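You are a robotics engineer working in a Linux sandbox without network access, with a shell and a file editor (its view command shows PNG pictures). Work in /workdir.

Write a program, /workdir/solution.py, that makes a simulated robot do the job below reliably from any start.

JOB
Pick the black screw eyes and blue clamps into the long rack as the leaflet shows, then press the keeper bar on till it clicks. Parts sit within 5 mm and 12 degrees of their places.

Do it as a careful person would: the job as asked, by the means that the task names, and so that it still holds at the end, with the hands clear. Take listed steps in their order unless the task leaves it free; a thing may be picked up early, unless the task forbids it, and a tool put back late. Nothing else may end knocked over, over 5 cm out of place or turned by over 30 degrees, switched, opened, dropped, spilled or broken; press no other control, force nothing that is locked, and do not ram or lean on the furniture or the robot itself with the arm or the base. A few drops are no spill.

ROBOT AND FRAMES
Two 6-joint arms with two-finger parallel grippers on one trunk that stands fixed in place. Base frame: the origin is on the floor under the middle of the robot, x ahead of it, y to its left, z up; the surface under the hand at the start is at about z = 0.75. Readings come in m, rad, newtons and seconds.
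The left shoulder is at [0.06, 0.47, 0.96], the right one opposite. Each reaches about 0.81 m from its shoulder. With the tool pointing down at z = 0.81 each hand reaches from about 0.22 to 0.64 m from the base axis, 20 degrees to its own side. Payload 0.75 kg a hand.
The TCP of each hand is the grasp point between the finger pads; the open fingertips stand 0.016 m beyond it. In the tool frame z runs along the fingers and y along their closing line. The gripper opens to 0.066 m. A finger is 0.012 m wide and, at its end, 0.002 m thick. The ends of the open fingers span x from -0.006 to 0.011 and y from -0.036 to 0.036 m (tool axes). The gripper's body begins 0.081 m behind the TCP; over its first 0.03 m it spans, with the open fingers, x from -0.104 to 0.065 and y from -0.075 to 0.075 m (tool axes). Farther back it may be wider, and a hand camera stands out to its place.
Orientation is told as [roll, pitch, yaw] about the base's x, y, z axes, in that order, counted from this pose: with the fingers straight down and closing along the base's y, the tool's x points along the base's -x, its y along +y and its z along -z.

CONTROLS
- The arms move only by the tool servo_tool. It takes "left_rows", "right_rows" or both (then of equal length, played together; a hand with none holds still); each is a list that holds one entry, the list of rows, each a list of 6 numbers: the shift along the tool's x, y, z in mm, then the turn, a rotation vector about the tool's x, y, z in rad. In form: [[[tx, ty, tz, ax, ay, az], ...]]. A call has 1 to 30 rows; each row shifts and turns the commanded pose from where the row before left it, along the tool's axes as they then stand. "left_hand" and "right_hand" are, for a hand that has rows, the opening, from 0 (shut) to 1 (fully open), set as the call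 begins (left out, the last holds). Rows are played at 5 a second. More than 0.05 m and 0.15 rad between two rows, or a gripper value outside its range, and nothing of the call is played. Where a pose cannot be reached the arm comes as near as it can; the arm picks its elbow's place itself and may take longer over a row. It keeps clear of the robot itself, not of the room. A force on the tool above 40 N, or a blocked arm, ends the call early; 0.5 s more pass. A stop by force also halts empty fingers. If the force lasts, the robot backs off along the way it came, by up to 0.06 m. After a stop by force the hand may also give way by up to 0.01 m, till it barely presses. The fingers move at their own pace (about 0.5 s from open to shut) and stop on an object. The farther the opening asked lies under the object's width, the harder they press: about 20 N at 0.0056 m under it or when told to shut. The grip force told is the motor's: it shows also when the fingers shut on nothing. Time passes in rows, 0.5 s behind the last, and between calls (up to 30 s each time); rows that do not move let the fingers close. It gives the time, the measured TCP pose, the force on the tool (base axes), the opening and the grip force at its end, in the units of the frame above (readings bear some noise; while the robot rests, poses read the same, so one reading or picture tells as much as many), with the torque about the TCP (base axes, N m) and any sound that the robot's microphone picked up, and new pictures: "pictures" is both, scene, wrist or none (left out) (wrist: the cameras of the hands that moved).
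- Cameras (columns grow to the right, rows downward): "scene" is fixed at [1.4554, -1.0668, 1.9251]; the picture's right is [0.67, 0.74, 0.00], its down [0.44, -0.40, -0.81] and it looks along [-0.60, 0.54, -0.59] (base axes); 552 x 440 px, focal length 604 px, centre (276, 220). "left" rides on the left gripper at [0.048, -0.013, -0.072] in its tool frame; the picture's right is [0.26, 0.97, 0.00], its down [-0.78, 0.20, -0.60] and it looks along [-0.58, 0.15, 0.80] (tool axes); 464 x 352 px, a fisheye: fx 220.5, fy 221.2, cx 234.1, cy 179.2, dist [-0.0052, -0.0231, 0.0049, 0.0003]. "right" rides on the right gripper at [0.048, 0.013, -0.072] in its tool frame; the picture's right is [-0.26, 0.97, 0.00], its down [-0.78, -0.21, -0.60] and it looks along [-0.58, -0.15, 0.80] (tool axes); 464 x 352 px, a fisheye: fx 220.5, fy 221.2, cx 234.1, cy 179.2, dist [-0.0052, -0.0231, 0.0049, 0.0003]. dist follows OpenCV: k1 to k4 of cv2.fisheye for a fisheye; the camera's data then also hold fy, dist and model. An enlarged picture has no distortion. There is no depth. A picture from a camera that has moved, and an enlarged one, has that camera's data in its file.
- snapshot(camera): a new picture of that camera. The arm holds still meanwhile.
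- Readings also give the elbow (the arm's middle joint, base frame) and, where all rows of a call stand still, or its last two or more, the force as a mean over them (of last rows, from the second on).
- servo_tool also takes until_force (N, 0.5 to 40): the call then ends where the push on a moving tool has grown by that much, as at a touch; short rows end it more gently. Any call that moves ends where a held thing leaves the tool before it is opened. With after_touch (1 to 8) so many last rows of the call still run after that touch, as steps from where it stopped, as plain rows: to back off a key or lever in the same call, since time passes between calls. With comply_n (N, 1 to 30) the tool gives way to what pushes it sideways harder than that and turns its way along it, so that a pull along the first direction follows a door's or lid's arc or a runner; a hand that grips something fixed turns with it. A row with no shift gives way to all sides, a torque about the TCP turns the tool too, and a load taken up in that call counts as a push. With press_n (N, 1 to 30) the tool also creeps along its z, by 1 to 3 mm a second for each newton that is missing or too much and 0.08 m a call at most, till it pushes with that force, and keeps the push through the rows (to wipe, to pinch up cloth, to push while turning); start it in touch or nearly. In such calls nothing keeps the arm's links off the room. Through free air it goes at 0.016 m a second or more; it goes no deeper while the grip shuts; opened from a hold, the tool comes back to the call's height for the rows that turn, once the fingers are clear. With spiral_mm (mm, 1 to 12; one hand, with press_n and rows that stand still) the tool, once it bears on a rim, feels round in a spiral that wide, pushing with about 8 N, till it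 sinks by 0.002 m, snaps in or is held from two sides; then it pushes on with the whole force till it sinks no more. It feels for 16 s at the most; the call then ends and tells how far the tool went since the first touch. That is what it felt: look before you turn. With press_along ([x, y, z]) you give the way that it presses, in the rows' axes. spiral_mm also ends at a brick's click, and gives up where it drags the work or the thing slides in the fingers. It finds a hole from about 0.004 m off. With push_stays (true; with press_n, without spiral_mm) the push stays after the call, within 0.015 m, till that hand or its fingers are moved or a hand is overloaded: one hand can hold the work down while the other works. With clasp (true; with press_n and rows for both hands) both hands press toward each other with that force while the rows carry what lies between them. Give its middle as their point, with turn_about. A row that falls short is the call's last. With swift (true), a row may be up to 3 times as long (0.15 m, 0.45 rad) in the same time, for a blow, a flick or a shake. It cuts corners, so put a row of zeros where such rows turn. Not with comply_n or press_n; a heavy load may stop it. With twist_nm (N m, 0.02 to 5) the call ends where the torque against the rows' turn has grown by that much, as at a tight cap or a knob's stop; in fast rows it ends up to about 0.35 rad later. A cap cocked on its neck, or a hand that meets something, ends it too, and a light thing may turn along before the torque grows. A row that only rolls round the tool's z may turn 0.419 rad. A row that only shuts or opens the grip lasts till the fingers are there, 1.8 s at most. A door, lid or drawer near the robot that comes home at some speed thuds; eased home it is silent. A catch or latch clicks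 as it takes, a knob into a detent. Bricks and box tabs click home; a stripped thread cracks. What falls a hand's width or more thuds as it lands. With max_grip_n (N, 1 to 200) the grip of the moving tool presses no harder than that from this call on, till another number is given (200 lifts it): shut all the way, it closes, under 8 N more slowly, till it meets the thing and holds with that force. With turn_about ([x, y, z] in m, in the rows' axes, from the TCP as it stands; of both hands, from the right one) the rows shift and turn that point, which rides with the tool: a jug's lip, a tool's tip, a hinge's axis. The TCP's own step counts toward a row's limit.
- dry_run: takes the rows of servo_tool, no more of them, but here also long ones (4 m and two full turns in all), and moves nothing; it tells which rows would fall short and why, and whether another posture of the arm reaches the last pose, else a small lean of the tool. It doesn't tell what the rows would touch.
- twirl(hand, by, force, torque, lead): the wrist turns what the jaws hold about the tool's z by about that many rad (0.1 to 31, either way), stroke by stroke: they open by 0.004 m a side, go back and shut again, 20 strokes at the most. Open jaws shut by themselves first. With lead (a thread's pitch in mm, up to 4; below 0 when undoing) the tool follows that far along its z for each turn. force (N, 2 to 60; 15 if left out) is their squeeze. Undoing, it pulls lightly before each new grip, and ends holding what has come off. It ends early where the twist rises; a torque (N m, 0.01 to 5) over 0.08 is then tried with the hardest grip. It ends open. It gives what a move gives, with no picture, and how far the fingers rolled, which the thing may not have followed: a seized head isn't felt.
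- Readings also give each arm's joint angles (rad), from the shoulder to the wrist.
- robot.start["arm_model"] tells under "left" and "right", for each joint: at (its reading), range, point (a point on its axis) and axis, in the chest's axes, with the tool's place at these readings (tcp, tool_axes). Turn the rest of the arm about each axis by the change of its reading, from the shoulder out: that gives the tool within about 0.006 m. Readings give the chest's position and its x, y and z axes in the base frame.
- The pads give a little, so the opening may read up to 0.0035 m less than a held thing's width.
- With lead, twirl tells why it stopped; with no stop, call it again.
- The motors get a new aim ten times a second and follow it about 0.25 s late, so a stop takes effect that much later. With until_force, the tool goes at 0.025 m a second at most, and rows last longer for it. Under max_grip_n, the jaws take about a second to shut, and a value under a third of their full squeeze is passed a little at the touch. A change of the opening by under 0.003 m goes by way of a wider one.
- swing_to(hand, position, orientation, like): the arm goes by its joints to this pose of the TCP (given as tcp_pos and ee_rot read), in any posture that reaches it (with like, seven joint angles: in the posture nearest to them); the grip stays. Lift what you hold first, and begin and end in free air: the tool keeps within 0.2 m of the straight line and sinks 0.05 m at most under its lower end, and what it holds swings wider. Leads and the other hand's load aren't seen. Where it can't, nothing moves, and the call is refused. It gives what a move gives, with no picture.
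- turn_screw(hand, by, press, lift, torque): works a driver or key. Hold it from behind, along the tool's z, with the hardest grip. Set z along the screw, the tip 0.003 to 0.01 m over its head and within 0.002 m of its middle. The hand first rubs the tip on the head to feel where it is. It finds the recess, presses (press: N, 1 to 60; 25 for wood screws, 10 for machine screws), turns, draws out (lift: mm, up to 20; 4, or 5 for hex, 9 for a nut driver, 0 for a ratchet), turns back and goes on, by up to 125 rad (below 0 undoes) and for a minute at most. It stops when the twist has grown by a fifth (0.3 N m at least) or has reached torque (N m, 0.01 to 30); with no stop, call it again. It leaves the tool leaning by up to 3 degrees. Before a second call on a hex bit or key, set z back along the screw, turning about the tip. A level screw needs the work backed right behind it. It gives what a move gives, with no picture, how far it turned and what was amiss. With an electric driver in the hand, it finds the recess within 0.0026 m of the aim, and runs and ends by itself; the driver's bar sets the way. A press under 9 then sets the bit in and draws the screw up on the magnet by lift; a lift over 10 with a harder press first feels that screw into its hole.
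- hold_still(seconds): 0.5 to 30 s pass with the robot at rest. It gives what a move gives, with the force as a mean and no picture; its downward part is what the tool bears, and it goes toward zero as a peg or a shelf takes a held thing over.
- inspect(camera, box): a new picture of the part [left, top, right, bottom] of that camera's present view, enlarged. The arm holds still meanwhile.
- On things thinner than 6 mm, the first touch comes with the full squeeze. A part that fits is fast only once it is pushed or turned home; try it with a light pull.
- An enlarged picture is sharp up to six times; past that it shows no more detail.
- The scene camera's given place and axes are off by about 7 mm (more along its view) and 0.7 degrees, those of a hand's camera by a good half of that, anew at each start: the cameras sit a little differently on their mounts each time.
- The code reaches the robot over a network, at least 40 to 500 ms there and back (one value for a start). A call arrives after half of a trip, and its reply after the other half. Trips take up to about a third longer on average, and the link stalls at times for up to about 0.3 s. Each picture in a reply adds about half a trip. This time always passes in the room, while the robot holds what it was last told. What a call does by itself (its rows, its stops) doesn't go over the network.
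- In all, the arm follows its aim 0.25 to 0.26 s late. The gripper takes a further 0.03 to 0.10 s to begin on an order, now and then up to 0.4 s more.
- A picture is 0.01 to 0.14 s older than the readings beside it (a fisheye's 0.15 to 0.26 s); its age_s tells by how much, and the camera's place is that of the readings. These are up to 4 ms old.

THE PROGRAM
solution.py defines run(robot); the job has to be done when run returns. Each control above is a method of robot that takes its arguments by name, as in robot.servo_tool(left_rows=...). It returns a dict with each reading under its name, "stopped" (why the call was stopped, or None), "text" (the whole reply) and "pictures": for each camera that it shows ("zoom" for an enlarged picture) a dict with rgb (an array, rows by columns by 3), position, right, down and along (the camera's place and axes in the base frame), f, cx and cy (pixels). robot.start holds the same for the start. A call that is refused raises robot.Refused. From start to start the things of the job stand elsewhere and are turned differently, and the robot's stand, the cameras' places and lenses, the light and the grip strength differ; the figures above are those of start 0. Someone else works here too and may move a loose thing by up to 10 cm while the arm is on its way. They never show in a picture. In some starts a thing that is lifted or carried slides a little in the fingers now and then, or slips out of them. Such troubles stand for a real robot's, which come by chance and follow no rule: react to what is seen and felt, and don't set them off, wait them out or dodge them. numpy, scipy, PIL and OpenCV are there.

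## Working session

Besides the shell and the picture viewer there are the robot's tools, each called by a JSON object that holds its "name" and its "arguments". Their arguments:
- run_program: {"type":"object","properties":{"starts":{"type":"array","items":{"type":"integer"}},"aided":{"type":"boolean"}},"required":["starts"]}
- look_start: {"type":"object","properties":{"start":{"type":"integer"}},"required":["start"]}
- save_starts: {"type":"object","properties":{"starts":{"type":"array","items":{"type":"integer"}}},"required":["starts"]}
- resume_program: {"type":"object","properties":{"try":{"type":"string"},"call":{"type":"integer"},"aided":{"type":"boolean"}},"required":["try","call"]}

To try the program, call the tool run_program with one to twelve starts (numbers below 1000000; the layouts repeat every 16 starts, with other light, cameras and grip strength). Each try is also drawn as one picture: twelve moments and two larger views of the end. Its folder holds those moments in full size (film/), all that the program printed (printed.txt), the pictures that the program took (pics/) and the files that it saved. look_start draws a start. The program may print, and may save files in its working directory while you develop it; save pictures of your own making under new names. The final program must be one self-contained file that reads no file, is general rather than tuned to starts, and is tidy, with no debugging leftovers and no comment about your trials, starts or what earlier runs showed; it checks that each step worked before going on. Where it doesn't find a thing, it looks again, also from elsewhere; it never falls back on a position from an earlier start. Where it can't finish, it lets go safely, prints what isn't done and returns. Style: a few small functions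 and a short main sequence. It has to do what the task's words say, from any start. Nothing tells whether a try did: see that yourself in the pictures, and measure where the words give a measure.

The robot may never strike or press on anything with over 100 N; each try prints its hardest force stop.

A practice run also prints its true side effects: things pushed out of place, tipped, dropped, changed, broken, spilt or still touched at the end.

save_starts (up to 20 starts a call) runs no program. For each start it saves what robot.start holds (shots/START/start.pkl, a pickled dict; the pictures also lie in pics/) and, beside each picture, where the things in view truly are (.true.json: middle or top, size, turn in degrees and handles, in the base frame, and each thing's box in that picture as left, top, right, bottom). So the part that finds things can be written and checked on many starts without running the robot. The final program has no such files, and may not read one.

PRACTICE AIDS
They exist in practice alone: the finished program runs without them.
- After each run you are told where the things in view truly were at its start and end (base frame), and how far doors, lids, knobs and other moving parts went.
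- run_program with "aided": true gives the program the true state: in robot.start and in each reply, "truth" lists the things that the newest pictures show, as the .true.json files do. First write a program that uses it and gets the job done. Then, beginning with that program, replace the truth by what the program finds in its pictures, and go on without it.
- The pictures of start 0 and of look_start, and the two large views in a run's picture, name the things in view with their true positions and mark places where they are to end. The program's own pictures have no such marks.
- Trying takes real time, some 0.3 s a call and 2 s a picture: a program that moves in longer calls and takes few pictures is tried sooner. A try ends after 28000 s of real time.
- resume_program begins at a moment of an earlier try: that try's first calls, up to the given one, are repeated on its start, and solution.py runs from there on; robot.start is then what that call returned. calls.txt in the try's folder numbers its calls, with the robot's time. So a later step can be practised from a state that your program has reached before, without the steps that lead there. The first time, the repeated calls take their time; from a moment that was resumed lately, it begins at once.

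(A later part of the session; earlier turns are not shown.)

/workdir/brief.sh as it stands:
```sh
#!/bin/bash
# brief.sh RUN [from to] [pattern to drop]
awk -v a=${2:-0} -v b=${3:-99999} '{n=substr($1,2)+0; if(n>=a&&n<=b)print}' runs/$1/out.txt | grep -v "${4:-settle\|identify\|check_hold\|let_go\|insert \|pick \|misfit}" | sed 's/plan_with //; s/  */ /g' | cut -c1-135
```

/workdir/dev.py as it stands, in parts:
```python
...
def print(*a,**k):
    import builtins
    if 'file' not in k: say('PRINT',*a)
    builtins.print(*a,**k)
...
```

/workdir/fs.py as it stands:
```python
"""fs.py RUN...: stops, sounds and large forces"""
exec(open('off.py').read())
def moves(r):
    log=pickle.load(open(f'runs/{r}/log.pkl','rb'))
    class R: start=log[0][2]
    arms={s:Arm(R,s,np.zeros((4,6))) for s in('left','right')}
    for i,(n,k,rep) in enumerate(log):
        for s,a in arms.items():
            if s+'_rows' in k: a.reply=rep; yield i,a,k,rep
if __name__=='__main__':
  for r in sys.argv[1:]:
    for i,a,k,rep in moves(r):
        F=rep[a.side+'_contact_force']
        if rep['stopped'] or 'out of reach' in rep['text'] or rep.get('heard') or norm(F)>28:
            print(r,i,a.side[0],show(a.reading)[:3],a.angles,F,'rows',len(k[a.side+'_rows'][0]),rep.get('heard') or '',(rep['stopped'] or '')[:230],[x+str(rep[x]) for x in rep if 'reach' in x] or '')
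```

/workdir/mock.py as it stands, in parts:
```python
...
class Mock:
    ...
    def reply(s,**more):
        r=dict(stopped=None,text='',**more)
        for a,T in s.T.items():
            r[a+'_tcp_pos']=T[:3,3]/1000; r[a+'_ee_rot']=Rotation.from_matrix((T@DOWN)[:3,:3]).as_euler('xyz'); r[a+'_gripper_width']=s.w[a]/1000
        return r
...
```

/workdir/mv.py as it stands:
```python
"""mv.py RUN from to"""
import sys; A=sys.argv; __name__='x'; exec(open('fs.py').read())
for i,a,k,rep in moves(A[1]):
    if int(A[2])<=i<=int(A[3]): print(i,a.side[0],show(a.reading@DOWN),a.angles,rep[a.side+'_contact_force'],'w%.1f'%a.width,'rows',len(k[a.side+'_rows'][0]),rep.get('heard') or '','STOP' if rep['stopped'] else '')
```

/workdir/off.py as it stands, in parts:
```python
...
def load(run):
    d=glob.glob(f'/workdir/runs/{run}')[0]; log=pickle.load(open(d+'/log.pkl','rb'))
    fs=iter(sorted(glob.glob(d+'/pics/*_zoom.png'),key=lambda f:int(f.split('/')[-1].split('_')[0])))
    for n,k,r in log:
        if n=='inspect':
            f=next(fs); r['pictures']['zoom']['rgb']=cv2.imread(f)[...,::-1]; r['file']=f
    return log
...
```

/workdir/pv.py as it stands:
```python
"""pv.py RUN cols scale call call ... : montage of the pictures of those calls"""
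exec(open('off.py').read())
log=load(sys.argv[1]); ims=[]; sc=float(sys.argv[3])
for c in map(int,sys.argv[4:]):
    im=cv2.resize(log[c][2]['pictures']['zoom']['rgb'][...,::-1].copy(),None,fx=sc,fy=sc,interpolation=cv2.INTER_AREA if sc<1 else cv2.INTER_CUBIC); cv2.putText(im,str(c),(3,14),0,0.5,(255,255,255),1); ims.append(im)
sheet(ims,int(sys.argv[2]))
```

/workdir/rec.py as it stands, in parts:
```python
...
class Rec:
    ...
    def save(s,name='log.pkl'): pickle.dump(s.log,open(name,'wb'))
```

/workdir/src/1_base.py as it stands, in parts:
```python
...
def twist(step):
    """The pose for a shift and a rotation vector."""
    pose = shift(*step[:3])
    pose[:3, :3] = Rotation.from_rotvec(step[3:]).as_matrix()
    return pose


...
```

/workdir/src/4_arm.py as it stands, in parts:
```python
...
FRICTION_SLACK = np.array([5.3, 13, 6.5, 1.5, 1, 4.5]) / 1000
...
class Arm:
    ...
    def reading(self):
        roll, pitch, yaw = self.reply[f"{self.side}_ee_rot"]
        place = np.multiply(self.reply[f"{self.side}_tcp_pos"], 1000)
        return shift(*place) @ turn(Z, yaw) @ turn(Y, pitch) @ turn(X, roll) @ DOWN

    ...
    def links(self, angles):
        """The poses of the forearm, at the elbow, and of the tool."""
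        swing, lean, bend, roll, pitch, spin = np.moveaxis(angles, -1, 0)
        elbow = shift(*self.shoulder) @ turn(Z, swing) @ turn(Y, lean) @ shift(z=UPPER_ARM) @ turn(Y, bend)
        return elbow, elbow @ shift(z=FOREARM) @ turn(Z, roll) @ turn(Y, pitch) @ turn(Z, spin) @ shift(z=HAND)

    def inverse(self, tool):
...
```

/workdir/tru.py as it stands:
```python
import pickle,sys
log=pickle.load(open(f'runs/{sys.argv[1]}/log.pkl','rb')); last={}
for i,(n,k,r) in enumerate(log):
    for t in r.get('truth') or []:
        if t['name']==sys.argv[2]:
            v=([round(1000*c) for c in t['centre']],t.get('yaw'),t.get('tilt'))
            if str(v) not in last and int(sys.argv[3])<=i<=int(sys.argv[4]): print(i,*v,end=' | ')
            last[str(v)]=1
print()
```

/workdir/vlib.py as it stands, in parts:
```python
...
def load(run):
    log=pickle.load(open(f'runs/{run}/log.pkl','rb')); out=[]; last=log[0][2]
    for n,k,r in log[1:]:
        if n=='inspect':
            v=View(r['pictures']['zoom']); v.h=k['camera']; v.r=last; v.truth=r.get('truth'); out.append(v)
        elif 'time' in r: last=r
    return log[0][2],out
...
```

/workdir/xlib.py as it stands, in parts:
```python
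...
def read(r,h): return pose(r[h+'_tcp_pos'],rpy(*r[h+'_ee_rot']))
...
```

```bash
cd /workdir && for r in 022_start62 022_start68; do n=$(grep -m1 "insert FAILED" runs/$r/out.txt | sed 's/\[\([0-9]*\)\].*/\1/'); ./brief.sh $r $((n-62)) $n "identify\|settle" | tail -32; done; for r in runs/022_*; do awk '/ insert /{if(n)printf "%d ",n;n=0} /misfit/{n++} END{print n}' $r/out.txt; done
```

```text
[184] let_go L
[191] examine L seated=True <-16.6 -22.7 6.1|-1.1 0.0 0.0> 
[191] transfer clamp<269.2 -175.1 764.8|88.1 -0.0 -0.0>
[197] examine R seated=False <-147.0 -178.2 -1.7|87.7 0.0 0.0> 
[197] plan 13.7 L grip<-17.4 13.0 2.8|-20.6 29.5 -11.5> to<294.4 -145.0 767.1|90.0 0.0 0.0> 
[197] plan 0.0 R grip<-17.4 13.0 0.3|-14.9 0.0 -0.0> to<399.2 -71.9 773.0|0.4 0.0 0.0> 
[197] pick R clamp<270.5 -175.2 765.3|88.1 0.0 0.0>
[205] check_hold w2.1 grip<-17.6 13.4 -3.0|-17.1 -10.0 5.1> FREE n32/40 s0.59/0.71 rack False n5 s1.00 
[205] plan 2.1 R grip<-17.4 13.0 0.3|-14.9 0.0 -0.0> to<399.2 -71.9 773.0|0.4 0.0 0.0> 
[205] insert R <-17.5 -75.8 6.0|-0.0 0.0 0.0>
[208] check_hold w2.1 grip<-17.8 13.4 -3.0|-16.9 -10.0 5.3> plain n46/44 s0.79/0.79 rack True n220 s0.80 
[210] check_hold w2.1 grip<-17.7 13.5 -3.0|-17.2 -10.0 5.5> plain n50/37 s0.89/0.95 rack True n182 s0.78 
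[217] check_hold w2.1 grip<-17.7 13.1 -3.6|-16.8 -10.1 5.3> plain n52/53 s0.91/0.98 rack True n106 s0.61 
[217] misfit 0.93 4.1 <0.7 0.2 4.3|-0.6 -0.3 0.3> 
[220] check_hold w2.1 grip<-17.7 13.1 -3.6|-16.7 -10.1 5.3> plain n50/53 s0.90/0.98 rack True n105 s0.69 
[220] misfit 2.79 6.5 <1.8 1.8 6.9|-0.4 -0.5 0.7> 
[223] check_hold w2.1 grip<-17.8 13.1 -3.7|-16.8 -10.1 5.2> plain n52/56 s0.94/0.98 rack True n108 s0.64 
[223] misfit 0.71 3.9 <0.6 0.1 4.0|-0.3 -0.2 0.1> 
[226] check_hold w2.1 grip<-17.6 13.1 -3.9|-16.7 -10.2 5.2> plain n52/56 s0.95/0.98 rack True n112 s0.67 
[226] misfit 0.60 3.4 <0.5 -0.0 3.6|0.1 -0.4 0.2> 
[230] check_hold w2.1 grip<-17.7 13.1 -3.7|-16.7 -10.2 5.2> plain n49/53 s0.88/0.98 rack True n112 s0.74 
[230] misfit 2.98 6.3 <2.2 1.8 6.8|-0.2 -0.7 0.6> 
[233] check_hold w2.1 grip<-17.7 13.1 -3.7|-16.8 -10.3 5.2> plain n50/55 s0.92/0.98 rack True n108 s0.65 
[233] misfit 0.99 3.6 <0.6 0.8 3.8|0.0 -0.2 0.2> 
[236] check_hold w2.1 grip<-17.7 13.1 -3.7|-16.8 -10.3 5.2> plain n50/53 s0.93/0.98 rack True n110 s0.66 
[236] misfit 1.21 3.7 <0.8 0.9 3.9|-0.0 -0.3 0.3> 
[240] check_hold w2.1 grip<-17.7 13.1 -3.6|-16.8 -10.3 5.2> plain n50/53 s0.92/0.98 rack True n108 s0.71 
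[240] misfit 2.55 6.2 <1.5 2.0 6.5|-0.1 -0.4 0.7> 
[240] insert FAILED the blue clamp does not go into its seat
[240] transfer FAILED the blue clamp does not go into its seat
[240] PRINT Setback: the blue clamp does not go into its seat.
[240] free_hands
[272] examine L seated=True <25.6 134.7 11.3|-0.4 0.0 -0.0> 
[276] examine L seated=True <-18.3 -131.2 4.9|-0.4 0.0 0.0> 
[276] transfer bar<472.8 -5.4 772.9|89.7 0.0 -0.0>
[280] examine L seated=False <36.5 -80.1 7.6|90.0 -0.1 -0.0> 
[280] plan 1.7 L grip<8.0 -0.6 -3.1|-1.2 9.9 -7.1> to<464.5 164.7 815.0|89.5 0.0 0.0> 
[280] plan 5.0 R grip<-54.0 0.0 -3.0|0.0 0.0 -0.0> to<315.0 -45.6 769.0|90.0 0.0 0.0> 
[280] pick L bar<473.6 -3.5 774.6|89.5 -0.1 -0.0>
[288] check_hold w17.5 grip<8.4 -0.7 -3.9|0.5 10.0 0.0> plain n71/82 s0.89/0.98 rack True n54 s0.82 
[288] plan 0.3 L grip<8.0 -0.6 -3.1|-1.2 9.9 -7.1> to<464.3 164.6 815.0|89.6 0.0 0.0> 
[288] insert L <26.0 88.0 48.0|90.0 0.0 0.0>
[290] check_hold w17.4 grip<7.4 -0.8 -4.0|0.6 10.0 0.0> plain n56/60 s0.90/0.95 rack True n39 s0.97 
[292] check_hold w17.4 grip<7.5 -0.7 -4.0|0.6 10.0 -0.0> plain n56/65 s0.90/0.96 rack True n37 s0.97 
[297] check_hold w17.5 grip<7.9 -0.6 -3.6|0.4 10.0 -0.0> plain n53/58 s0.90/1.00 rack True n44 s1.00 
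[297] misfit 1.49 10.8 <-1.4 0.1 11.2|-0.0 0.3 -0.3> 
[300] check_hold w17.5 grip<7.7 -0.4 -3.0|0.3 10.0 -0.0> plain n54/59 s0.91/1.00 rack True n41 s1.00 
[300] misfit 2.34 11.0 <-0.5 -1.9 11.6|0.2 0.5 -0.6> 
[303] check_hold w17.5 grip<7.7 -0.3 -2.7|0.3 10.0 -0.0> plain n54/60 s0.94/1.00 rack True n40 s0.95 
[303] misfit 2.47 10.6 <-1.0 -1.9 11.2|0.2 0.5 -0.5> 
[306] check_hold w17.5 grip<7.8 -0.0 -2.1|0.2 10.0 -0.0> plain n59/59 s1.00/1.00 rack True n39 s1.00 
[306] misfit 2.88 9.7 <-0.7 -2.2 10.2|0.4 0.3 -0.5> 
[309] check_hold w17.5 grip<7.8 -0.2 -1.7|0.2 10.1 -0.0> plain n55/59 s0.94/1.00 rack True n40 s1.00 
[309] misfit 2.60 10.7 <-0.8 -2.0 11.2|0.3 0.4 -0.6> 
[312] check_hold w17.5 grip<7.9 -0.0 -1.0|-0.3 10.1 -0.0> plain n60/60 s1.00/1.00 rack True n40 s0.93 
[312] misfit 2.78 9.3 <-1.0 -1.6 9.8|0.9 0.4 -0.3> 
[315] check_hold w17.4 grip<7.9 -0.1 -0.8|-0.2 10.1 -0.0> plain n61/61 s0.98/0.98 rack True n48 s1.00 
[315] misfit 1.55 9.1 <-1.0 -0.8 9.3|-0.3 0.1 -0.2> 
[319] check_hold w17.4 grip<7.9 -0.0 -0.7|-0.3 10.1 -0.0> plain n59/61 s1.00/1.00 rack True n48 s1.00 
[319] misfit 1.41 8.5 <-0.7 -0.8 8.6|0.4 0.1 -0.2> 
[319] insert FAILED the keeper bar does not go into its seat
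[319] transfer FAILED the keeper bar does not go into its seat
[319] PRINT Setback: the keeper bar does not go into its seat.
[319] free_hands
1 1 1 1 1 3 1
1 2 1 2 7 1 1
1 1 1 2 8 1 2 1
1 1 1 1 1 2 1
2 1 1 1 1 1 1
1 3 1 1 2 2 7
1 1 1 2 1 1 1
1 1 1 1 3 1 8 1
1 2 1 1 1 1 1
1 1 1 2 2 1 1
2 2 1 1 1 3 1
1 1 1 2 1 1 2
```

```bash
cd /workdir && for r in runs/02[12]_*; do echo -n "${r:13:9} "; awk '/transfer /{b=($0~/bar/)} b&&/settle/{s=$0; sub(/.*settle /,"",s); sub(/z[0-9]+ /,"",s); gsub(/ +/," ",s); sub(/True /,"",s)} b&&/check_hold/{n=$(NF-1)} b&&/misfit/{m=$0; sub(/.*</,"",m); sub(/ [^ ]+ [^ ]+>.*/,"",m); printf " %s→(%s) %s;",s,m,n} END{print ""}' $r/out.txt; done | cut -c1-420; python tru.py 022_start62 "blue spring clamp" 203 224 | cut -c1-200 | head -20
```

```text
t32  x1 [ 0.6 -0. -0. ] →(0.2 0.0 6.4|0.3) n42;
t34  x1 [0.4 0.1 1.3] →(0.3 0.2 7.5|-0.0) n44;
t35  x1 [-0.3 -0.4 1. ] →(0.6 1.0 6.9|-0.1) n113;
t37  x1 [ 0.4 -0.9 -0. ] →(0.4 -0.1 5.4|0.4) n123;
t38  x5 [-0.9 -0.1 -0.8] →(-1.1 -0.9 9.2|0.1) n43; x2 [-0.2 -0.3 -0.3] →(0.7 1.0 6.0|-0.1) n48;
t39  x3 [ 0.2 -0.4 -1.2] →(-0.2 0.5 4.9|-0.1) n59;
t41  x1 [-0.7 0.5 0.7] →(-0.3 1.4 6.0|-0.2) n31;
t45  x1 [-0.4 -0. -0.4] →(-0.8 -0.1 6.3|-0.2) n121;
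t46 
t47  x1 [ 0.2 -0.6 0.4] →(-0.7 -0.3 6.9|-0.0) n95;
t51  x3 [ 0.5 -0.5 1. ] →(0.1 0.3 5.1|-0.1) n41;
t55  x1 [ 0.2 0.3 -0.7] →(0.7 -0.3 6.6|-0.1) n59;
t58  x4 [-0.3 -0.8 -0.6] →(0.5 0.3 5.6|0.1) n139;
t60  x1 [-0. -0.2 0.3] →(-0.0 0.0 7.2|0.1) n102;
t62  x1 [-0. 0. -0.3] →(-0.5 0.1 6.4|-0.0) n131;
t63  x1 [ 0.4 -0.1 0.7] →(-1.2 -0.6 7.6|0.1) n121;
t64  x1 [0.6 0.2 0.4] →(-1.4 -0.0 8.1|-0.4) n40;
t65  x2 [-0.7 -0.6 0.6] →(-1.7 -0.5 11.1|-0.1) n32; x1 [-0.4 -0.2 -1.4] →(-1.8 -0.4 10.8|0.0) n31; x1 [-0.5 0.3 -2.2] →(-0.3 -2.3 12.0|0.1) n29; x2 [ 1. 0. -0.1] →(-0.7 -0.3 10.6|0.1) n31; x1 [-0.7 0.5 -1. ] →(-0.8 0.1 10.2|-0.0) n30; x1 [ 0.1 0.2 -2. ] →(-1.4 -0.6 9.7|0.2) n29; x3 [-0.1 -0.2 1.8] →(-0.7 0.5 7.1|0.1) n30;
t67  x1 [0.8 0.1 0.3] →(-0.0 0.0 5.8|-0.1) n44;
t68  x1 [ 0.7 -0. 1.8] →(-1.4 0.1 11.2|-0.0) n44; x1 [-0.1 -0.9 0.4] →(-0.5 -1.9 11.6|0.2) n41; x1 [0.4 0.8 0.2] →(-1.0 -1.9 11.2|0.2) n40; x1 [ 0.6 -0.3 0.3] →(-0.7 -2.2 10.2|0.4) n39; x1 [0.4 0.2 0.1] →(-0.8 -2.0 11.2|0.3) n40; x1 [0.3 0.1 0.3] →(-1.0 -1.6 9.8|0.9) n40; x1 [-0.5 -0.4 0.8] →(-1.0 -0.8 9.3|-0.3) n48; x2 [-0.1 0.6 -0.2] →(-0.7 -0.8 8.6|0.4) n48; x1 [0.3 0.7 1.1] →(-0.2 -0.0 6.0|0.1) n117;
t71  x2 [ 0.6 -0.7 -0.1] →(0.4 0.4 5.9|-0.3) n64;
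t74  x1 [-0.3 -0. -0.7] →(-0.7 -0.2 5.8|0.1) n45;
t79  x3 [ 0.2 0.6 -0.5] →(-0.6 -0.6 6.6|0.2) n85;
t87  x2 [ 0.5 -0.3 -0.6] →(1.3 2.3 10.5|0.2) n57; x3 [-0.3 -0.2 0.5] →(-0.1 -0.0 5.2|0.2) n63;
203 [267, -175, 767] 89.0 1 | 204 [268, -173, 826] 89.0 2 | 206 [371, -101, 834] -53.0 9 | 207 [402, -64, 835] -1.0 12 | 209 [404, -63, 811] -1.0 12 | 210 [403, -63, 810] -1.0 12 | 211 [404, -64, 799]
```

```bash
cd /workdir && python mv.py 022_start68 292 319 | cut -c1-150; python pv.py 022_start68 4 0.85 290 292 297 319
```

```text
293 l [463.7 175.9 855.5 -89.9  -9.6  -0.6] [-0.57  0.76  1.25 -0.17  1.05  1.08] [-1.9, 2.2, 2.6] w17.4 rows 4  
294 l [465.1 176.4 855.4 -90.   -9.5  -0.2] [-0.57  0.76  1.25 -0.16  1.05  1.08] [-1.1, 0.6, -1.7] w17.4 rows 3  
295 l [466.1 176.3 843.  -89.7  -9.8   0.4] [-0.57  0.78  1.27 -0.17  1.    1.08] [0.9, -0.9, 3.8] w17.4 rows 5  
296 l [465.6 175.2 837.7 -90.  -10.    0.2] [-0.57  0.79  1.28 -0.17  0.99  1.09] [-2.7, 1.6, 7.5] w17.5 rows 3  
298 l [465.7 175.6 842.  -90.   -9.7   0. ] [-0.57  0.78  1.26 -0.17  1.01  1.08] [0.8, -0.3, -5.9] w17.5 rows 6  
299 l [467.2 176.1 838.7 -89.8 -10.2   0.5] [-0.57  0.78  1.28 -0.17  0.98  1.09] [-2.1, -0.1, 8.2] w17.5 rows 6  
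301 l [465.9 177.3 842.4 -89.8  -9.7  -0.1] [-0.57  0.78  1.27 -0.17  1.01  1.08] [-0.5, 0.9, -5.6] w17.5 rows 6  
302 l [467.2 175.6 838.6 -89.8 -10.2   0.4] [-0.57  0.79  1.27 -0.17  0.99  1.09] [-1.9, 2.7, 7.1] w17.5 rows 6  
304 l [466.  176.2 842.8 -89.9  -9.8   0.1] [-0.57  0.78  1.27 -0.17  1.01  1.08] [1.4, -0.7, -4.9] w17.5 rows 6  
305 l [467.  175.8 838.2 -89.7 -10.1   0.4] [-0.57  0.79  1.27 -0.17  0.99  1.09] [-6.8, 4.4, 7.2] w17.5 rows 6  
307 l [465.4 176.6 843.2 -90.1  -9.7  -0.3] [-0.57  0.78  1.26 -0.17  1.02  1.09] [0.0, 0.6, -6.0] w17.4 rows 6  
308 l [466.9 175.6 839.7 -89.9 -10.2   0.5] [-0.57  0.78  1.28 -0.17  0.99  1.09] [-1.3, 0.9, 6.5] w17.5 rows 6  
310 l [465.4 176.4 843.8 -90.1  -9.8   0.1] [-0.57  0.78  1.27 -0.17  1.01  1.09] [-0.4, 1.4, -5.2] w17.4 rows 6  
311 l [466.5 175.8 838.9 -89.7 -10.2   0.2] [-0.57  0.79  1.27 -0.18  0.99  1.09] [-6.3, 4.2, 5.4] w17.5 rows 6  
313 l [464.7 176.2 845.  -90.7  -9.7  -0.2] [-0.57  0.78  1.26 -0.17  1.02  1.1 ] [1.5, -0.8, -5.1] w17.4 rows 6  
314 l [465.6 175.9 838.7 -90.7  -9.9   0.1] [-0.57  0.79  1.27 -0.17  1.    1.1 ] [-1.2, 0.5, 6.2] w17.4 rows 6  
316 l [463.7 177.1 844.  -90.5  -9.7  -0.2] [-0.57  0.78  1.27 -0.17  1.01  1.1 ] [3.0, -2.3, -4.8] w17.4 rows 6  
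317 l [464.7 177.4 844.2 -90.3  -9.7   0. ] [-0.57  0.77  1.27 -0.17  1.01  1.09] [-0.4, 0.8, -1.2] w17.4 rows 3  
318 l [465.5 176.1 838.1 -90.1  -9.9   0.1] [-0.57  0.79  1.27 -0.17  0.99  1.09] [-0.1, 0.0, 6.3] w17.4 rows 4  
```

View /workdir/tmp/a.png

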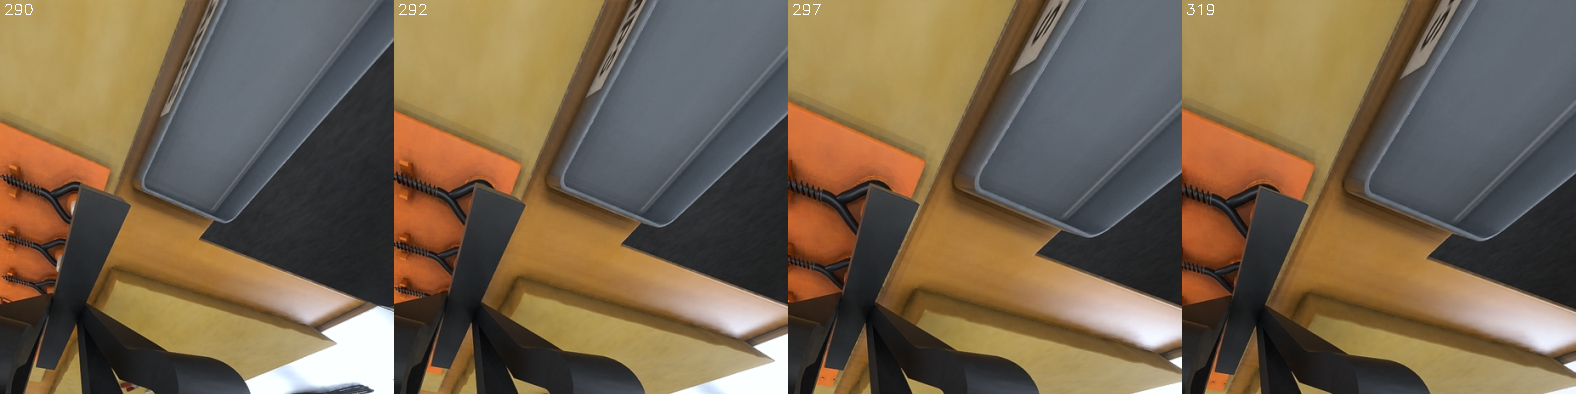

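```bash
cd /workdir && for r in runs/02[12]_*; do awk -v r=${r:14:9} '/ insert /{if(k>1)print r,o; k=0; o=$3 $4 $5} /settle/{s=$0; sub(/.*settle /,"",s); sub(/z[0-9]+ /,"",s); gsub(/ +/," ",s); sub(/True /,"",s)} /check_hold/{n=$(NF-1)} /misfit/{k++; m=$0; sub(/.*</,"",m); sub(/>.*/,"",m); o=o " (" m ")"} END{if(k>1)print r,o}' $r/out.txt; done | grep -v "26.088" | cut -c1-330; python - <<'E'
import glob,re,numpy as np
np.set_printoptions(precision=2,suppress=True)
D={}
for f in glob.glob('runs/02[12]_*/out.txt'):
    for l in open(f):
        if ' insert ' in l and 'FAIL' not in l: w=l.split(); key=(w[2],'clamp' if w[3].startswith('<-') else 'bar' if '48.0' in l else 'eye'); first=1
        if 'misfit' in l:
            v=np.array(re.findall(r'-?\d+\.\d+',l),float)
            if first: D.setdefault(key,[]).append(v)
            first=0
for k,v in D.items(): v=np.array(v); print(k,len(v),v.mean(0),v.std(0))
E
```

```text
32 L<-17.5-75.8 (0.0 0.3 3.1|-0.1 0.1 -0.0) (1.5 -1.7 5.4|0.5 -0.4 -0.6) (1.5 -0.8 3.0|-0.6 -0.3 -0.2) (-0.2 0.2 2.2|-0.2 -0.1 0.1)
34 L<26.041.0 (1.5 -0.3 4.0|0.0 -0.3 -0.2) (1.2 0.2 3.1|0.1 -0.0 -0.3)
34 R<-17.5-75.8 (-0.6 2.1 -4.0|3.0 14.6 -1.3) (0.7 -1.0 2.5|0.1 -0.2 0.3)
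34 R<-17.5-129.8 (-1.5 -1.1 -0.3|-0.0 0.3 -0.2) (1.2 0.7 4.2|0.2 -0.2 0.4) (1.2 0.2 3.8|0.0 -0.3 0.1) (0.7 0.2 3.3|0.0 -0.3 0.2) (1.1 0.7 3.7|-0.1 -0.4 0.4) (0.2 0.2 1.7|0.1 -0.2 0.2)
35 L<26.041.0 (2.7 -0.7 1.8|2.3 1.1 1.1) (1.7 -0.6 2.6|-0.4 -0.4 -0.3)
35 L<-17.5-75.9 (-1.8 0.2 1.1|-0.3 -0.1 -0.1) (-0.5 -0.6 0.4|0.1 -0.2 0.1)
38 L<26.0135.0 (-0.4 -0.0 3.5|0.3 0.0 -0.0) (-0.1 0.2 2.6|-0.1 -0.3 -0.3)
38 R<-17.5-129.8 (-2.1 -0.6 0.5|-0.3 -0.2 0.2) (2.8 0.9 2.5|-0.5 -2.5 0.4) (-0.1 0.4 3.5|-0.3 -0.2 0.2) (1.7 0.9 3.9|0.2 -0.3 0.4) (2.1 1.7 4.7|-0.2 -0.7 0.6) (0.9 0.4 3.2|-0.2 -0.3 0.2) (-0.6 -0.2 2.8|0.1 -0.2 0.2)
39 R<-17.5-75.9 (-1.5 -0.6 1.3|-0.4 0.2 -0.1) (1.5 0.9 1.2|0.0 -0.1 0.1) (-0.3 -0.3 1.2|-0.0 -0.0 -0.0)
41 R<-17.5-129.8 (-1.7 0.6 -1.1|-0.4 -1.6 2.9) (-0.2 -0.7 0.9|-0.3 -0.2 0.1)
45 R<-17.5-129.9 (-1.7 1.3 2.8|-0.3 0.0 0.1) (-0.2 -0.3 2.0|0.2 -0.0 0.0)
47 R<-17.5-129.8 (0.7 1.3 3.1|-0.4 -0.5 0.3) (0.6 1.3 3.6|0.0 -0.5 0.3) (0.2 0.6 3.4|-0.1 -0.2 0.3) (0.0 0.4 2.2|-0.3 -0.2 0.3)
55 R<-17.5-129.9 (1.0 1.6 1.2|-0.5 -0.3 0.2) (0.5 0.5 0.4|-0.3 -0.0 0.1)
58 R<-17.5-129.8 (-2.8 -0.3 0.1|-0.4 0.4 -0.2) (0.8 0.8 3.0|0.3 -0.2 0.2) (0.4 0.8 2.8|-0.1 -0.1 0.4)
60 L<-17.5-21.8 (-1.5 1.2 -1.3|-0.2 0.3 0.4) (0.1 0.2 1.2|0.2 -0.1 -0.0)
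60 L<-17.5-75.8 (0.2 -1.5 3.4|0.2 -0.3 -0.5) (0.2 -0.8 4.9|-0.0 -0.3 -0.1) (0.7 -0.5 4.1|0.2 -0.2 -0.2) (0.7 -0.2 2.9|0.1 -0.2 -0.1) (0.4 -0.8 2.8|0.2 -0.1 -0.3) (1.0 -1.0 4.7|-0.1 -0.4 -0.3) (-0.2 -0.5 1.3|0.1 0.1 -0.1)
62 L<-17.5-21.8 (-0.0 -0.1 2.9|0.0 0.0 0.1) (0.3 -1.3 2.5|-0.1 -0.1 -0.3)
62 R<-17.5-75.8 (0.7 0.2 4.3|-0.6 -0.3 0.3) (1.8 1.8 6.9|-0.4 -0.5 0.7) (0.6 0.1 4.0|-0.3 -0.2 0.1) (0.5 -0.0 3.6|0.1 -0.4 0.2) (2.2 1.8 6.8|-0.2 -0.7 0.6) (0.6 0.8 3.8|0.0 -0.2 0.2) (0.8 0.9 3.9|-0.0 -0.3 0.3) (1.5 2.0 6.5|-0.1 -0.4 0.7)
62 R<-17.5-129.8 (-2.3 -0.5 -0.7|0.4 0.2 -0.3) (-0.1 -0.3 0.2|0.1 -0.1 -0.1)
63 R<-17.5-129.8 (-1.7 -0.4 0.1|-0.1 -0.0 -0.0) (-0.4 0.5 1.4|0.4 -0.1 0.3)
64 L<26.041.0 (1.2 -0.6 4.0|-0.0 -0.1 -0.2) (-0.2 0.6 1.9|0.3 -0.0 -0.1)
65 R<-17.5-129.8 (-2.7 0.1 -0.1|0.4 0.3 -0.1) (0.5 0.2 1.3|-0.2 -0.1 0.1)
65 R<-17.5-21.9 (1.0 1.8 3.1|-0.2 -0.2 0.3) (0.1 -0.5 2.3|-0.3 -0.3 0.1)
67 R<-17.5-129.9 (-1.8 0.6 1.2|0.0 0.1 0.1) (0.7 -1.0 2.1|0.1 -0.1 0.2)
68 R<-17.5-75.9 (-2.5 -0.7 0.5|-0.9 -4.1 1.6) (-1.7 1.0 0.6|0.1 0.1 0.2) (-0.2 0.0 2.0|-0.0 0.1 0.1)
71 R<26.041.0 (1.1 1.7 3.7|0.3 -0.2 0.3) (-0.0 0.6 1.9|0.1 -0.1 0.2)
74 L<-17.5-21.8 (-1.8 1.1 -1.1|0.1 0.1 0.4) (0.3 0.8 1.7|0.1 -0.1 0.1)
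74 L<-17.5-75.8 (-1.4 -1.0 1.5|-0.2 0.0 -0.4) (0.2 0.3 1.2|0.0 0.1 0.1)
79 L<26.041.0 (1.8 -1.6 1.4|0.3 -0.3 -0.3) (-0.3 -0.2 2.9|0.1 0.2 -0.0)
79 R<-17.5-129.8 (-0.6 1.5 3.8|0.3 -0.3 0.4) (0.8 1.0 3.0|-0.1 -0.4 0.3) (0.9 1.2 2.6|0.3 -0.3 0.2)
87 R<-17.5-21.8 (1.0 1.0 4.3|0.2 -0.3 0.5) (-0.2 0.9 2.0|-0.2 -0.3 0.5)
('L', 'eye') 67 [ 1.07  1.95  0.18 -0.15  2.11  0.2  -0.06 -0.02] [0.67 0.97 0.83 0.7  0.89 0.34 0.5  0.2 ]
('L', 'clamp') 27 [ 1.03  0.63 -0.52 -0.05  0.72 -0.06  0.02  0.  ] [0.57 1.2  0.65 0.72 1.21 0.2  0.15 0.23]
('R', 'clamp') 43 [ 1.59  0.66 -0.77  0.33  0.99 -0.05  0.17  0.19] [0.73 2.15 1.01 0.84 1.49 0.56 2.33 0.68]
('L', 'bar') 24 [ 0.96  6.85 -0.26  0.12  7.04  0.    0.03 -0.  ] [0.64 1.67 0.75 0.66 1.75 0.18 0.17 0.22]
('R', 'eye') 4 [ 1.5   2.5   0.43  0.02  2.6   0.3  -0.03 -0.08] [0.46 0.67 0.54 1.24 0.7  0.07 0.15 0.26]
```

```bash
cd /workdir && python mv.py 022_start62 211 240 | cut -c1-130;  ./brief.sh 022_start62 211 240 "check_hold\|misfit"; python mv.py 022_start60 0 500 | head -0; n=$(grep -n "insert L <-17.5 -75.8" runs/022_start60/out.txt | head -1 | sed 's/.*\[\([0-9]*\)\].*/\1/'); ./brief.sh 022_start60 $n $((n+36)) "check_hold\|plan"
```

```text
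211 r [378.7 -55.9 805.8 165.4   9.9  -5. ] [ 0.96  0.88  1.23 -0.17  0.9  -1.83] [0.4, 1.1, 3.4] w2.1 rows 3  
212 r [378.3 -55.4 789.  165.2   9.8  -5.4] [ 0.96  0.91  1.24 -0.17  0.86 -1.82] [-0.1, 1.0, 2.4] w2.1 rows 4  
213 r [379.6 -55.2 789.4 164.9  10.1  -5.6] [ 0.96  0.91  1.24 -0.18  0.85 -1.82] [0.0, 1.2, -0.9] w2.1 rows 3  
214 r [379.4 -55.5 788.9 164.9  10.   -5.6] [ 0.96  0.91  1.24 -0.17  0.85 -1.82] [3.7, 7.3, -0.1] w2.1 rows 2  
215 r [378.2 -57.2 788.6 165.6   9.9  -5. ] [ 0.96  0.91  1.24 -0.17  0.86 -1.83] [-0.8, -0.6, -1.5] w2.1 rows 2  
216 r [379.5 -55.7 785.2 164.8  10.1  -5.6] [ 0.96  0.91  1.24 -0.18  0.84 -1.81] [-1.5, -1.2, 7.1] w2.1 rows 4  
218 r [379.5 -55.5 788.1 165.5   9.9  -5.1] [ 0.96  0.91  1.23 -0.17  0.86 -1.83] [1.5, 3.1, -5.1] w2.1 rows 6  
219 r [380.6 -54.1 788.  165.1  10.2  -6. ] [ 0.96  0.91  1.24 -0.18  0.84 -1.82] [0.4, 0.8, 9.1] w2.1 rows 6  
221 r [378.8 -55.7 788.8 165.5   9.8  -5.4] [ 0.96  0.91  1.24 -0.17  0.85 -1.83] [4.8, 6.5, -5.7] w2.1 rows 5  
222 r [379.4 -55.8 785.2 165.2  10.   -5.4] [ 0.96  0.92  1.24 -0.18  0.85 -1.82] [-6.9, -9.8, 7.7] w2.1 rows 5  
224 r [378.3 -56.5 787.8 165.5   9.8  -5. ] [ 0.96  0.91  1.24 -0.17  0.86 -1.83] [4.1, 5.8, -4.3] w2.1 rows 5  
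225 r [379.7 -56.1 784.7 165.6  10.2  -5.5] [ 0.96  0.91  1.24 -0.18  0.84 -1.83] [2.0, 2.4, 7.4] w2.1 rows 5  
227 r [378.6 -55.2 790.2 165.4   9.8  -5.4] [ 0.96  0.91  1.24 -0.17  0.86 -1.83] [2.0, 4.0, -5.0] w2.1 rows 6  
228 r [379.6 -55.7 790.4 165.6  10.   -5.4] [ 0.96  0.91  1.24 -0.17  0.86 -1.83] [-0.6, -0.8, -0.4] w2.1 rows 3  
229 r [381.  -54.2 788.  165.3  10.4  -6. ] [ 0.96  0.91  1.24 -0.18  0.84 -1.82] [0.6, 0.5, 8.7] w2.1 rows 4  
231 r [378.2 -55.6 789.2 165.7   9.7  -5.3] [ 0.96  0.91  1.24 -0.17  0.86 -1.84] [4.7, 6.8, -4.9] w2.1 rows 5  
232 r [379.6 -55.2 785.2 165.4  10.   -5.5] [ 0.96  0.92  1.24 -0.17  0.84 -1.82] [-6.2, -8.1, 7.1] w2.1 rows 5  
234 r [378.6 -56.1 789.4 165.5   9.9  -5.2] [ 0.96  0.91  1.24 -0.17  0.86 -1.83] [3.7, 8.2, -4.7] w2.1 rows 5  
235 r [379.9 -55.  785.4 165.3  10.1  -5.6] [ 0.96  0.92  1.24 -0.18  0.84 -1.82] [-2.1, -2.4, 5.8] w2.1 rows 5  
237 r [378.5 -57.4 787.2 165.3   9.9  -4.8] [ 0.96  0.91  1.24 -0.18  0.86 -1.82] [1.9, 2.8, -4.9] w2.1 rows 5  
238 r [379.4 -56.1 789.1 165.4  10.   -5.3] [ 0.96  0.91  1.24 -0.17  0.85 -1.83] [3.3, 3.9, -5.2] w2.1 rows 2  
239 r [380.4 -53.8 788.2 165.4  10.1  -6. ] [ 0.96  0.91  1.24 -0.17  0.84 -1.83] [-4.2, -5.5, 7.8] w2.1 rows 5  
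[211] settle True x1 z810 [ 0.2 0.1 -0.4] 
[215] settle True x4 z793 [-0.2 -0.9 -0.3] 
[218] settle True x1 z792 [ 0.7 0.4 -0.9] 
[221] settle True x1 z792 [-0. 0.2 -0.4] 
[224] settle True x1 z792 [-0.5 -0.6 -1.5] 
[228] settle True x2 z792 [0.4 0.3 1.2] 
[231] settle True x1 z792 [-0.8 0.3 -0.3] 
[234] settle True x1 z792 [-0.5 -0.3 -0.1] 
[238] settle True x2 z792 [ 0.3 -0.3 -0.5] 
[240] insert FAILED the blue clamp does not go into its seat
[240] transfer FAILED the blue clamp does not go into its seat
[240] PRINT Setback: the blue clamp does not go into its seat.
[240] free_hands
[270] insert L <-17.5 -75.8 6.0|0.0 0.0 0.0>
[275] settle True x1 z815 [-0.4 0.2 1.5] 
[277] settle True x2 z798 [-0.1 -0.7 -0.1] 
[279] misfit 1.66 3.2 <0.2 -1.5 3.4|0.2 -0.3 -0.5> 
[282] settle True x3 z797 [-0.4 -0.5 -2.4] 
[284] misfit 0.81 4.8 <0.2 -0.8 4.9|-0.0 -0.3 -0.1> 
[285] settle True x1 z797 [-0.2 -0.6 2. ] 
[287] misfit 0.99 3.9 <0.7 -0.5 4.1|0.2 -0.2 -0.2> 
[288] settle True x1 z797 [-0.1 -0.2 1.7] 
[290] misfit 0.81 2.8 <0.7 -0.2 2.9|0.1 -0.2 -0.1> 
[293] settle True x3 z797 [-0.3 -0.2 -0.2] 
[295] misfit 1.04 2.7 <0.4 -0.8 2.8|0.2 -0.1 -0.3> 
[296] settle True x1 z797 [ 0.4 -0.2 0.9] 
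[298] misfit 1.43 4.4 <1.0 -1.0 4.7|-0.1 -0.4 -0.3> 
[302] settle True x4 z797 [0.2 0.7 0.9] 
[304] misfit 0.59 1.2 <-0.2 -0.5 1.3|0.1 0.1 -0.1> 
[304] let_go LTraceback (most recent call last):
  File "/workdir/mv.py", line 4, in <module>
    if int(A[2])<=i<=int(A[3]): print(i,a.side[0],show(a.reading@DOWN),a.angles,rep[a.side+'_contact_force'],'w%.1f'%a.width,'rows',len(k[a.side+'_rows'][0]),rep.get('heard') or '','STOP' if rep['stopped'] else '')
                                ~~~~~^^^^^^^^^^^^^^^^^^^^^^^^^^^^^^^^^^^^^^^^^^^^^^^^^^^^^^^^^^^^^^^^^^^^^^^^^^^^^^^^^^^^^^^^^^^^^^^^^^^^^^^^^^^^^^^^^^^^^^^^^^^^^^^^^^^^^^^^^^^^^^^^^^^^^^^^^^^^^^^^^^^^^^^^^^^^^^^^^
BrokenPipeError: [Errno 32] Broken pipe
```

```bash
cd /workdir && cat fs.py; cat > an52.py <<'E'
import sys; __name__='x'; exec(open('fs.py').read())
import re
R=[];S=[]
for f in sorted(glob.glob('runs/02[12]_*/out.txt')):
    run=f.split('/')[1]; log=pickle.load(open(f'runs/{run}/log.pkl','rb'))
    for l in open(f):
        if ' insert ' in l and 'FAIL' not in l: w=l.split(); side={'L':'left','R':'right'}[w[2]]; kind=1 if w[3].startswith('<-') else 2 if '48.0' in l else 0; k=0
        if 'misfit' in l:
            c=int(l[1:l.index(']')])-1; v=np.array(re.findall(r'-?\d+\.\d+',l),float); r=log[c][2]; p=log[c-1][2]
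            rows=np.array(log[c][1][side+'_rows'][0]); 
            R.append((kind,k,*v[2:5],r[side+'_contact_force'][2],p[side+'_contact_force'][2],norm(rows[:,:3].sum(0)),1000*(r[side+'_tcp_pos'][2]-p[side+'_tcp_pos'][2]))); k+=1
        if 'seated=True <-' in l: S.append(np.array(re.findall(r'-?\d+\.\d+',l),float))
R=np.array(R); S=np.array(S); print('seated x',np.percentile(S[:,0],[2,10,30,50,70,90,98]),'z',np.percentile(S[:,2],[2,10,50,90,98]))
for kind in (0,1,2):
    for name,m in (('prev down',R[:,6]>1),('prev mid',abs(R[:,6]+1)<=2),('prev up',R[:,6]<-3)):
        for n2,m2 in(('first',R[:,1]==0),('retry',R[:,1]>0)):
            Q=R[(R[:,0]==kind)&m&m2]
            if len(Q): print(kind,name,n2,len(Q),'xyz,Fz,prevFz,cmd,dz',Q[:,2:].mean(0),Q[:,2:].std(0))
Q=R[R[:,0]==1]; print(np.c_[Q[:,4],Q[:,5]][Q[:,4].argsort()][::4].T)
E
python an52.py
```

```text
"""fs.py RUN...: stops, sounds and large forces"""
exec(open('off.py').read())
def moves(r):
    log=pickle.load(open(f'runs/{r}/log.pkl','rb'))
    class R: start=log[0][2]
    arms={s:Arm(R,s,np.zeros((4,6))) for s in('left','right')}
    for i,(n,k,rep) in enumerate(log):
        for s,a in arms.items():
            if s+'_rows' in k: a.reply=rep; yield i,a,k,rep
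if __name__=='__main__':
  for r in sys.argv[1:]:
    for i,a,k,rep in moves(r):
        F=rep[a.side+'_contact_force']
        if rep['stopped'] or 'out of reach' in rep['text'] or rep.get('heard') or norm(F)>28:
            print(r,i,a.side[0],show(a.reading)[:3],a.angles,F,'rows',len(k[a.side+'_rows'][0]),rep.get('heard') or '',(rep['stopped'] or '')[:230],[x+str(rep[x]) for x in rep if 'reach' in x] or '')
seated x [-18.55 -18.2  -17.42 -16.9  -16.5  -15.66 -14.95] z [4.9 5.2 5.7 6.3 7. ]
0 prev down first 43 xyz,Fz,prevFz,cmd,dz [  0.08  -0.01   1.9    3.11   2.84  10.92 -10.76] [0.61 0.63 0.73 0.91 0.65 1.05 0.91]
0 prev down retry 4 xyz,Fz,prevFz,cmd,dz [ -0.1    0.12   1.83   3.92   1.95  14.18 -10.43] [0.78 0.33 0.82 0.79 0.5  1.57 0.94]
0 prev mid first 23 xyz,Fz,prevFz,cmd,dz [ 0.27 -0.35  2.53  3.07 -1.75 18.49 -9.5 ] [0.85 0.85 0.81 1.08 0.88 1.83 1.14]
0 prev mid retry 4 xyz,Fz,prevFz,cmd,dz [ 1.25 -0.8   2.8   3.42 -1.32 19.31 -9.47] [0.67 0.51 0.16 0.43 0.34 2.07 0.76]
0 prev up first 5 xyz,Fz,prevFz,cmd,dz [ 0.82 -0.28  2.34  3.96 -3.92 21.3  -9.14] [1.55 0.86 1.5  1.91 0.35 2.83 2.31]
0 prev up retry 4 xyz,Fz,prevFz,cmd,dz [-0.07  0.1   2.43  3.1  -4.5  27.7  -9.75] [0.15 0.33 0.37 0.43 0.51 1.12 0.83]
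1 prev down first 44 xyz,Fz,prevFz,cmd,dz [-0.92  0.14  0.68  3.29  2.98  7.14 -7.48] [0.86 0.76 1.14 0.98 0.54 1.07 1.29]
1 prev down retry 3 xyz,Fz,prevFz,cmd,dz [ 0.23  0.1   1.67  3.67  2.1  10.23 -7.07] [0.31 0.62 0.82 0.6  0.75 0.45 0.93]
1 prev mid first 19 xyz,Fz,prevFz,cmd,dz [-0.48  0.11  1.    2.99 -1.03 14.9  -6.38] [0.74 0.95 1.7  1.3  0.85 2.12 1.25]
1 prev mid retry 22 xyz,Fz,prevFz,cmd,dz [ 0.52  0.32  2.47  3.23 -1.49 16.43 -5.76] [0.96 0.74 1.55 1.43 0.77 3.09 1.51]
1 prev up first 7 xyz,Fz,prevFz,cmd,dz [ 0.37  0.61  1.9   3.14 -4.34 21.44 -5.99] [0.59 0.64 1.41 0.8  0.8  0.99 1.37]
1 prev up retry 28 xyz,Fz,prevFz,cmd,dz [ 0.63  0.2   3.3   4.24 -4.68 23.03 -4.65] [0.67 0.9  1.45 2.04 0.61 3.25 1.99]
2 prev down first 15 xyz,Fz,prevFz,cmd,dz [-0.38  0.1   6.9   4.    2.89  9.09 -8.41] [0.62 0.47 1.37 2.24 0.52 0.4  1.12]
2 prev mid first 7 xyz,Fz,prevFz,cmd,dz [-0.11  0.01  6.54  3.61 -0.66 16.06 -8.3 ] [0.77 0.43 1.96 1.72 0.91 3.49 1.84]
2 prev mid retry 6 xyz,Fz,prevFz,cmd,dz [-0.48 -0.03  7.87  4.48 -1.5  20.46 -6.98] [0.65 0.62 1.94 2.42 0.79 3.18 2.73]
2 prev up first 2 xyz,Fz,prevFz,cmd,dz [ 0.1   0.7   9.85  2.55 -3.2  18.65 -4.5 ] [1.2  1.6  0.65 1.65 0.   1.85 0.4 ]
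2 prev up retry 9 xyz,Fz,prevFz,cmd,dz [-0.88 -1.44 10.7   6.51 -5.43 27.34 -3.78] [0.4  0.81 0.84 0.96 0.34 0.65 1.39]
[[-4.  -0.7 -0.4 -0.2 -0.1  0.1  0.3  0.4  0.6  0.7  0.8  1.   1.1  1.2  1.3  1.4  1.5  1.7  2.   2.2  2.3  2.6  2.8  3.   3.1  3.4  3.6  3.8  4.1  4.7  6.5]
 [ 2.8  3.5  2.5  3.3  2.7  2.4  3.   4.   3.   2.4  3.1  4.4  3.9  3.   3.4  3.   3.   2.   5.   3.7  3.3  3.   1.7  2.1  3.9  4.   7.4  3.   3.8  2.7  7.8]]
```

```bash
cd /workdir && cat > an53.py <<'E'
import sys; __name__='x'; exec(open('fs.py').read())
D=[]
for f in sorted(glob.glob('runs/02[12]_*/out.txt')):
    run=f.split('/')[1]; prev={}
    for i,a,k,rep in moves(run):
        q=a.angles; rows=np.array(k[a.side+'_rows'][0]); p=prev.get(a.side)
        if p is not None:
            T=a.links(p[0])[1]
            for r in rows: T=T@twist(r)
            dc=a.inverse(T)-p[0]; dq=q-p[0]; Fz=rep[a.side+'_contact_force'][2]
            if abs(dc).max()<.12 and abs(dc).max()>0 and p[1] is not None and Fz<5.3 and p[3]<5.3 and a.reading[2,3]<870: D.append((dc,dq,p[1],p[2],q))
            prev[a.side]=q,dc,dq,Fz
        else: prev[a.side]=q,None,None,0
D=np.array(D)*1000; print(len(D)); np.save('tmp/moves.npy',D)
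for j in range(6):
    dc,dq,pc,pq,q=D[:,:,j].T; s=FRICTION_SLACK[j]*1000; o=[]
    for name,m in (('++',(pq>3)&(dc>3)),('--',(pq<-3)&(dc<-3)),('-+',(pq<-3)&(dc>2*s+2)),('+-',(pq>3)&(dc<-2*s-2))):
        o.append('%s n%d %.1f±%.1f'%(name,m.sum(),np.mean((dc-dq)[m]),np.std((dc-dq)[m])))
    print(j,2*s,*o,sep=' | ')
E
python an53.py
```

```text
2345
0 | 10.6 | ++ n37 0.6±2.1 | -- n61 -0.1±2.4 | -+ n141 8.3±3.0 | +- n135 -8.4±3.3
1 | 26.0 | ++ n870 -0.4±3.7 | -- n25 -0.7±5.0 | -+ n216 25.2±6.3 | +- n102 -26.5±5.9
2 | 13.0 | ++ n607 0.2±5.5 | -- n110 0.6±8.7 | -+ n268 12.9±7.8 | +- n133 -8.4±8.2
3 | 3.0 | ++ n127 0.2±5.7 | -- n115 -0.5±5.0 | -+ n65 0.2±6.1 | +- n75 -0.3±5.7
4 | 2.0 | ++ n56 2.5±6.0 | -- n913 -0.8±5.6 | -+ n205 -1.7±6.7 | +- n317 -1.0±6.5
5 | 9.0 | ++ n209 -1.1±5.3 | -- n165 1.7±5.5 | -+ n112 8.9±6.1 | +- n112 -8.2±5.9
```

```bash
cd /workdir && cat > an54.py <<'E'
import glob,re,pickle,numpy as np
np.set_printoptions(precision=1,suppress=True)
for f in sorted(glob.glob('runs/02[12]_*/out.txt')):
    run=f.split('/')[1]; log=pickle.load(open(f'runs/{run}/log.pkl','rb')); o=[]; bar=0
    for l in open(f):
        if ' insert ' in l and 'FAIL' not in l: bar='48.0' in l
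        if 'check_hold' in l: n=l.split()[-2]; g=l[l.find('|')+1:l.find('>')]
        if 'misfit' in l and bar:
            c=int(l[1:l.index(']')]); v=np.array(re.findall(r'-?\d+\.\d+',l),float); T={t['name']:t for t in log[c][2]['truth']}
            if 'keeper bar' in T and 'peg rack' in T:
                b,r=T['keeper bar'],T['peg rack']; a=np.radians(r['yaw']+90); d=1000*np.subtract(b['centre'],r['centre']); d=np.array([d[0]*np.cos(a)+d[1]*np.sin(a)-26,d[1]*np.cos(a)-d[0]*np.sin(a)-88,d[2]-26])
                o.append((d,v[2:5]-d))
    if o: print(run,n,g,'est-true',np.mean([x[1] for x in o],0),'true',*[x[0] for x in o])
E
python an54.py
```

```text
021_start32 n42 0.1 0.1 -0.0 est-true [-0.3  0.5 -0.6] true [ 0.5 -0.5  7. ]
021_start34 n44 -0.1 0.0 -0.0 est-true [ 0.3  0.2 -0.5] true [0. 0. 8.]
021_start35 n113 -180.0 0.1 -0.0 est-true [ 1.6  1.  -1.1] true [-1.  0.  8.]
021_start37 n123 180.0 0.1 0.0 est-true [ 0.9 -0.7 -0.6] true [-0.5  0.6  6. ]
021_start38 n48 -0.3 10.0 0.0 est-true [-1.2  0.   0.1] true [ 2. -1.  9.] [0. 1. 6.]
021_start39 n59 -0.9 9.6 -2.6 est-true [-0.8  0.8 -0.1] true [ 0.6 -0.3  5. ]
021_start41 n31 -1.2 13.7 -4.4 est-true [-0.3  2.4  3. ] true [ 0. -1.  3.]
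021_start45 n121 180.0 10.2 -0.0 est-true [-1.3  0.3 -1.7] true [ 0.5 -0.4  8. ]
021_start47 n95 -0.6 22.6 -0.2 est-true [-0.2  0.2 -0.1] true [-0.5 -0.5  7. ]
021_start51 n41 -0.1 0.0 -0.0 est-true [-0.9  0.3  0.1] true [1. 0. 5.]
021_start55 n59 -0.1 10.0 0.0 est-true [ 0.  -1.  -1.4] true [0.7 0.7 8. ]
022_start58 n139 -179.9 0.0 0.0 est-true [ 0.5 -0.7 -1.4] true [-0.  1.  7.]
022_start60 n102 -0.1 20.0 0.0 est-true [-0.5 -0.6 -1.8] true [0.5 0.6 9. ]
022_start62 n131 179.9 0.1 0.1 est-true [-1.  -0.5 -0.6] true [0.5 0.6 7. ]
022_start63 n121 -179.8 20.0 0.0 est-true [-1.7 -0.1 -0.4] true [ 0.5 -0.5  8. ]
022_start64 n40 0.1 0.1 0.0 est-true [-2.9  0.5  0.1] true [ 1.5 -0.5  8. ]
022_start65 n30 -0.9 13.1 -3.5 est-true [-2.5  0.4  1.5] true [ 1.5 -1.5  9. ] [ 1.5 -1.5  9. ] [ 3.5 -0.5 10. ] [ 1.5 -0.5  9. ] [ 0.5 -0.5  9. ] [ 1.5 -1.5  9. ] [ 0.5 -0.5  6. ]
022_start67 n44 -0.1 0.1 -0.0 est-true [-1.   0.  -0.2] true [1. 0. 6.]
022_start68 n117 179.5 10.0 -0.0 est-true [-2.5 -0.3  1.3] true [ 1. -2.  9.] [ 3. -1. 10.] [ 3. -1. 10.] [ 3. -1. 10.] [ 3. -1. 10.] [0. 0. 5.] [ 2. -1.  9.] [ 1. -1.  8.] [-1.  0.  6.]
022_start71 n64 179.8 9.9 0.0 est-true [-0.2  0.7 -1.1] true [ 0.6 -0.3  7. ]
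022_start74 n45 -0.1 0.1 0.0 est-true [-1.7  0.8 -0.2] true [ 1. -1.  6.]
022_start79 n85 -0.4 20.0 0.0 est-true [-1.1 -1.1  0.6] true [0.5 0.5 6. ]
022_start87 n63 179.9 10.0 0.0 est-true [-1.   2.  -0.6] true [ 2.6 -1.4 11. ] [ 0.6 -0.3  6. ]
```

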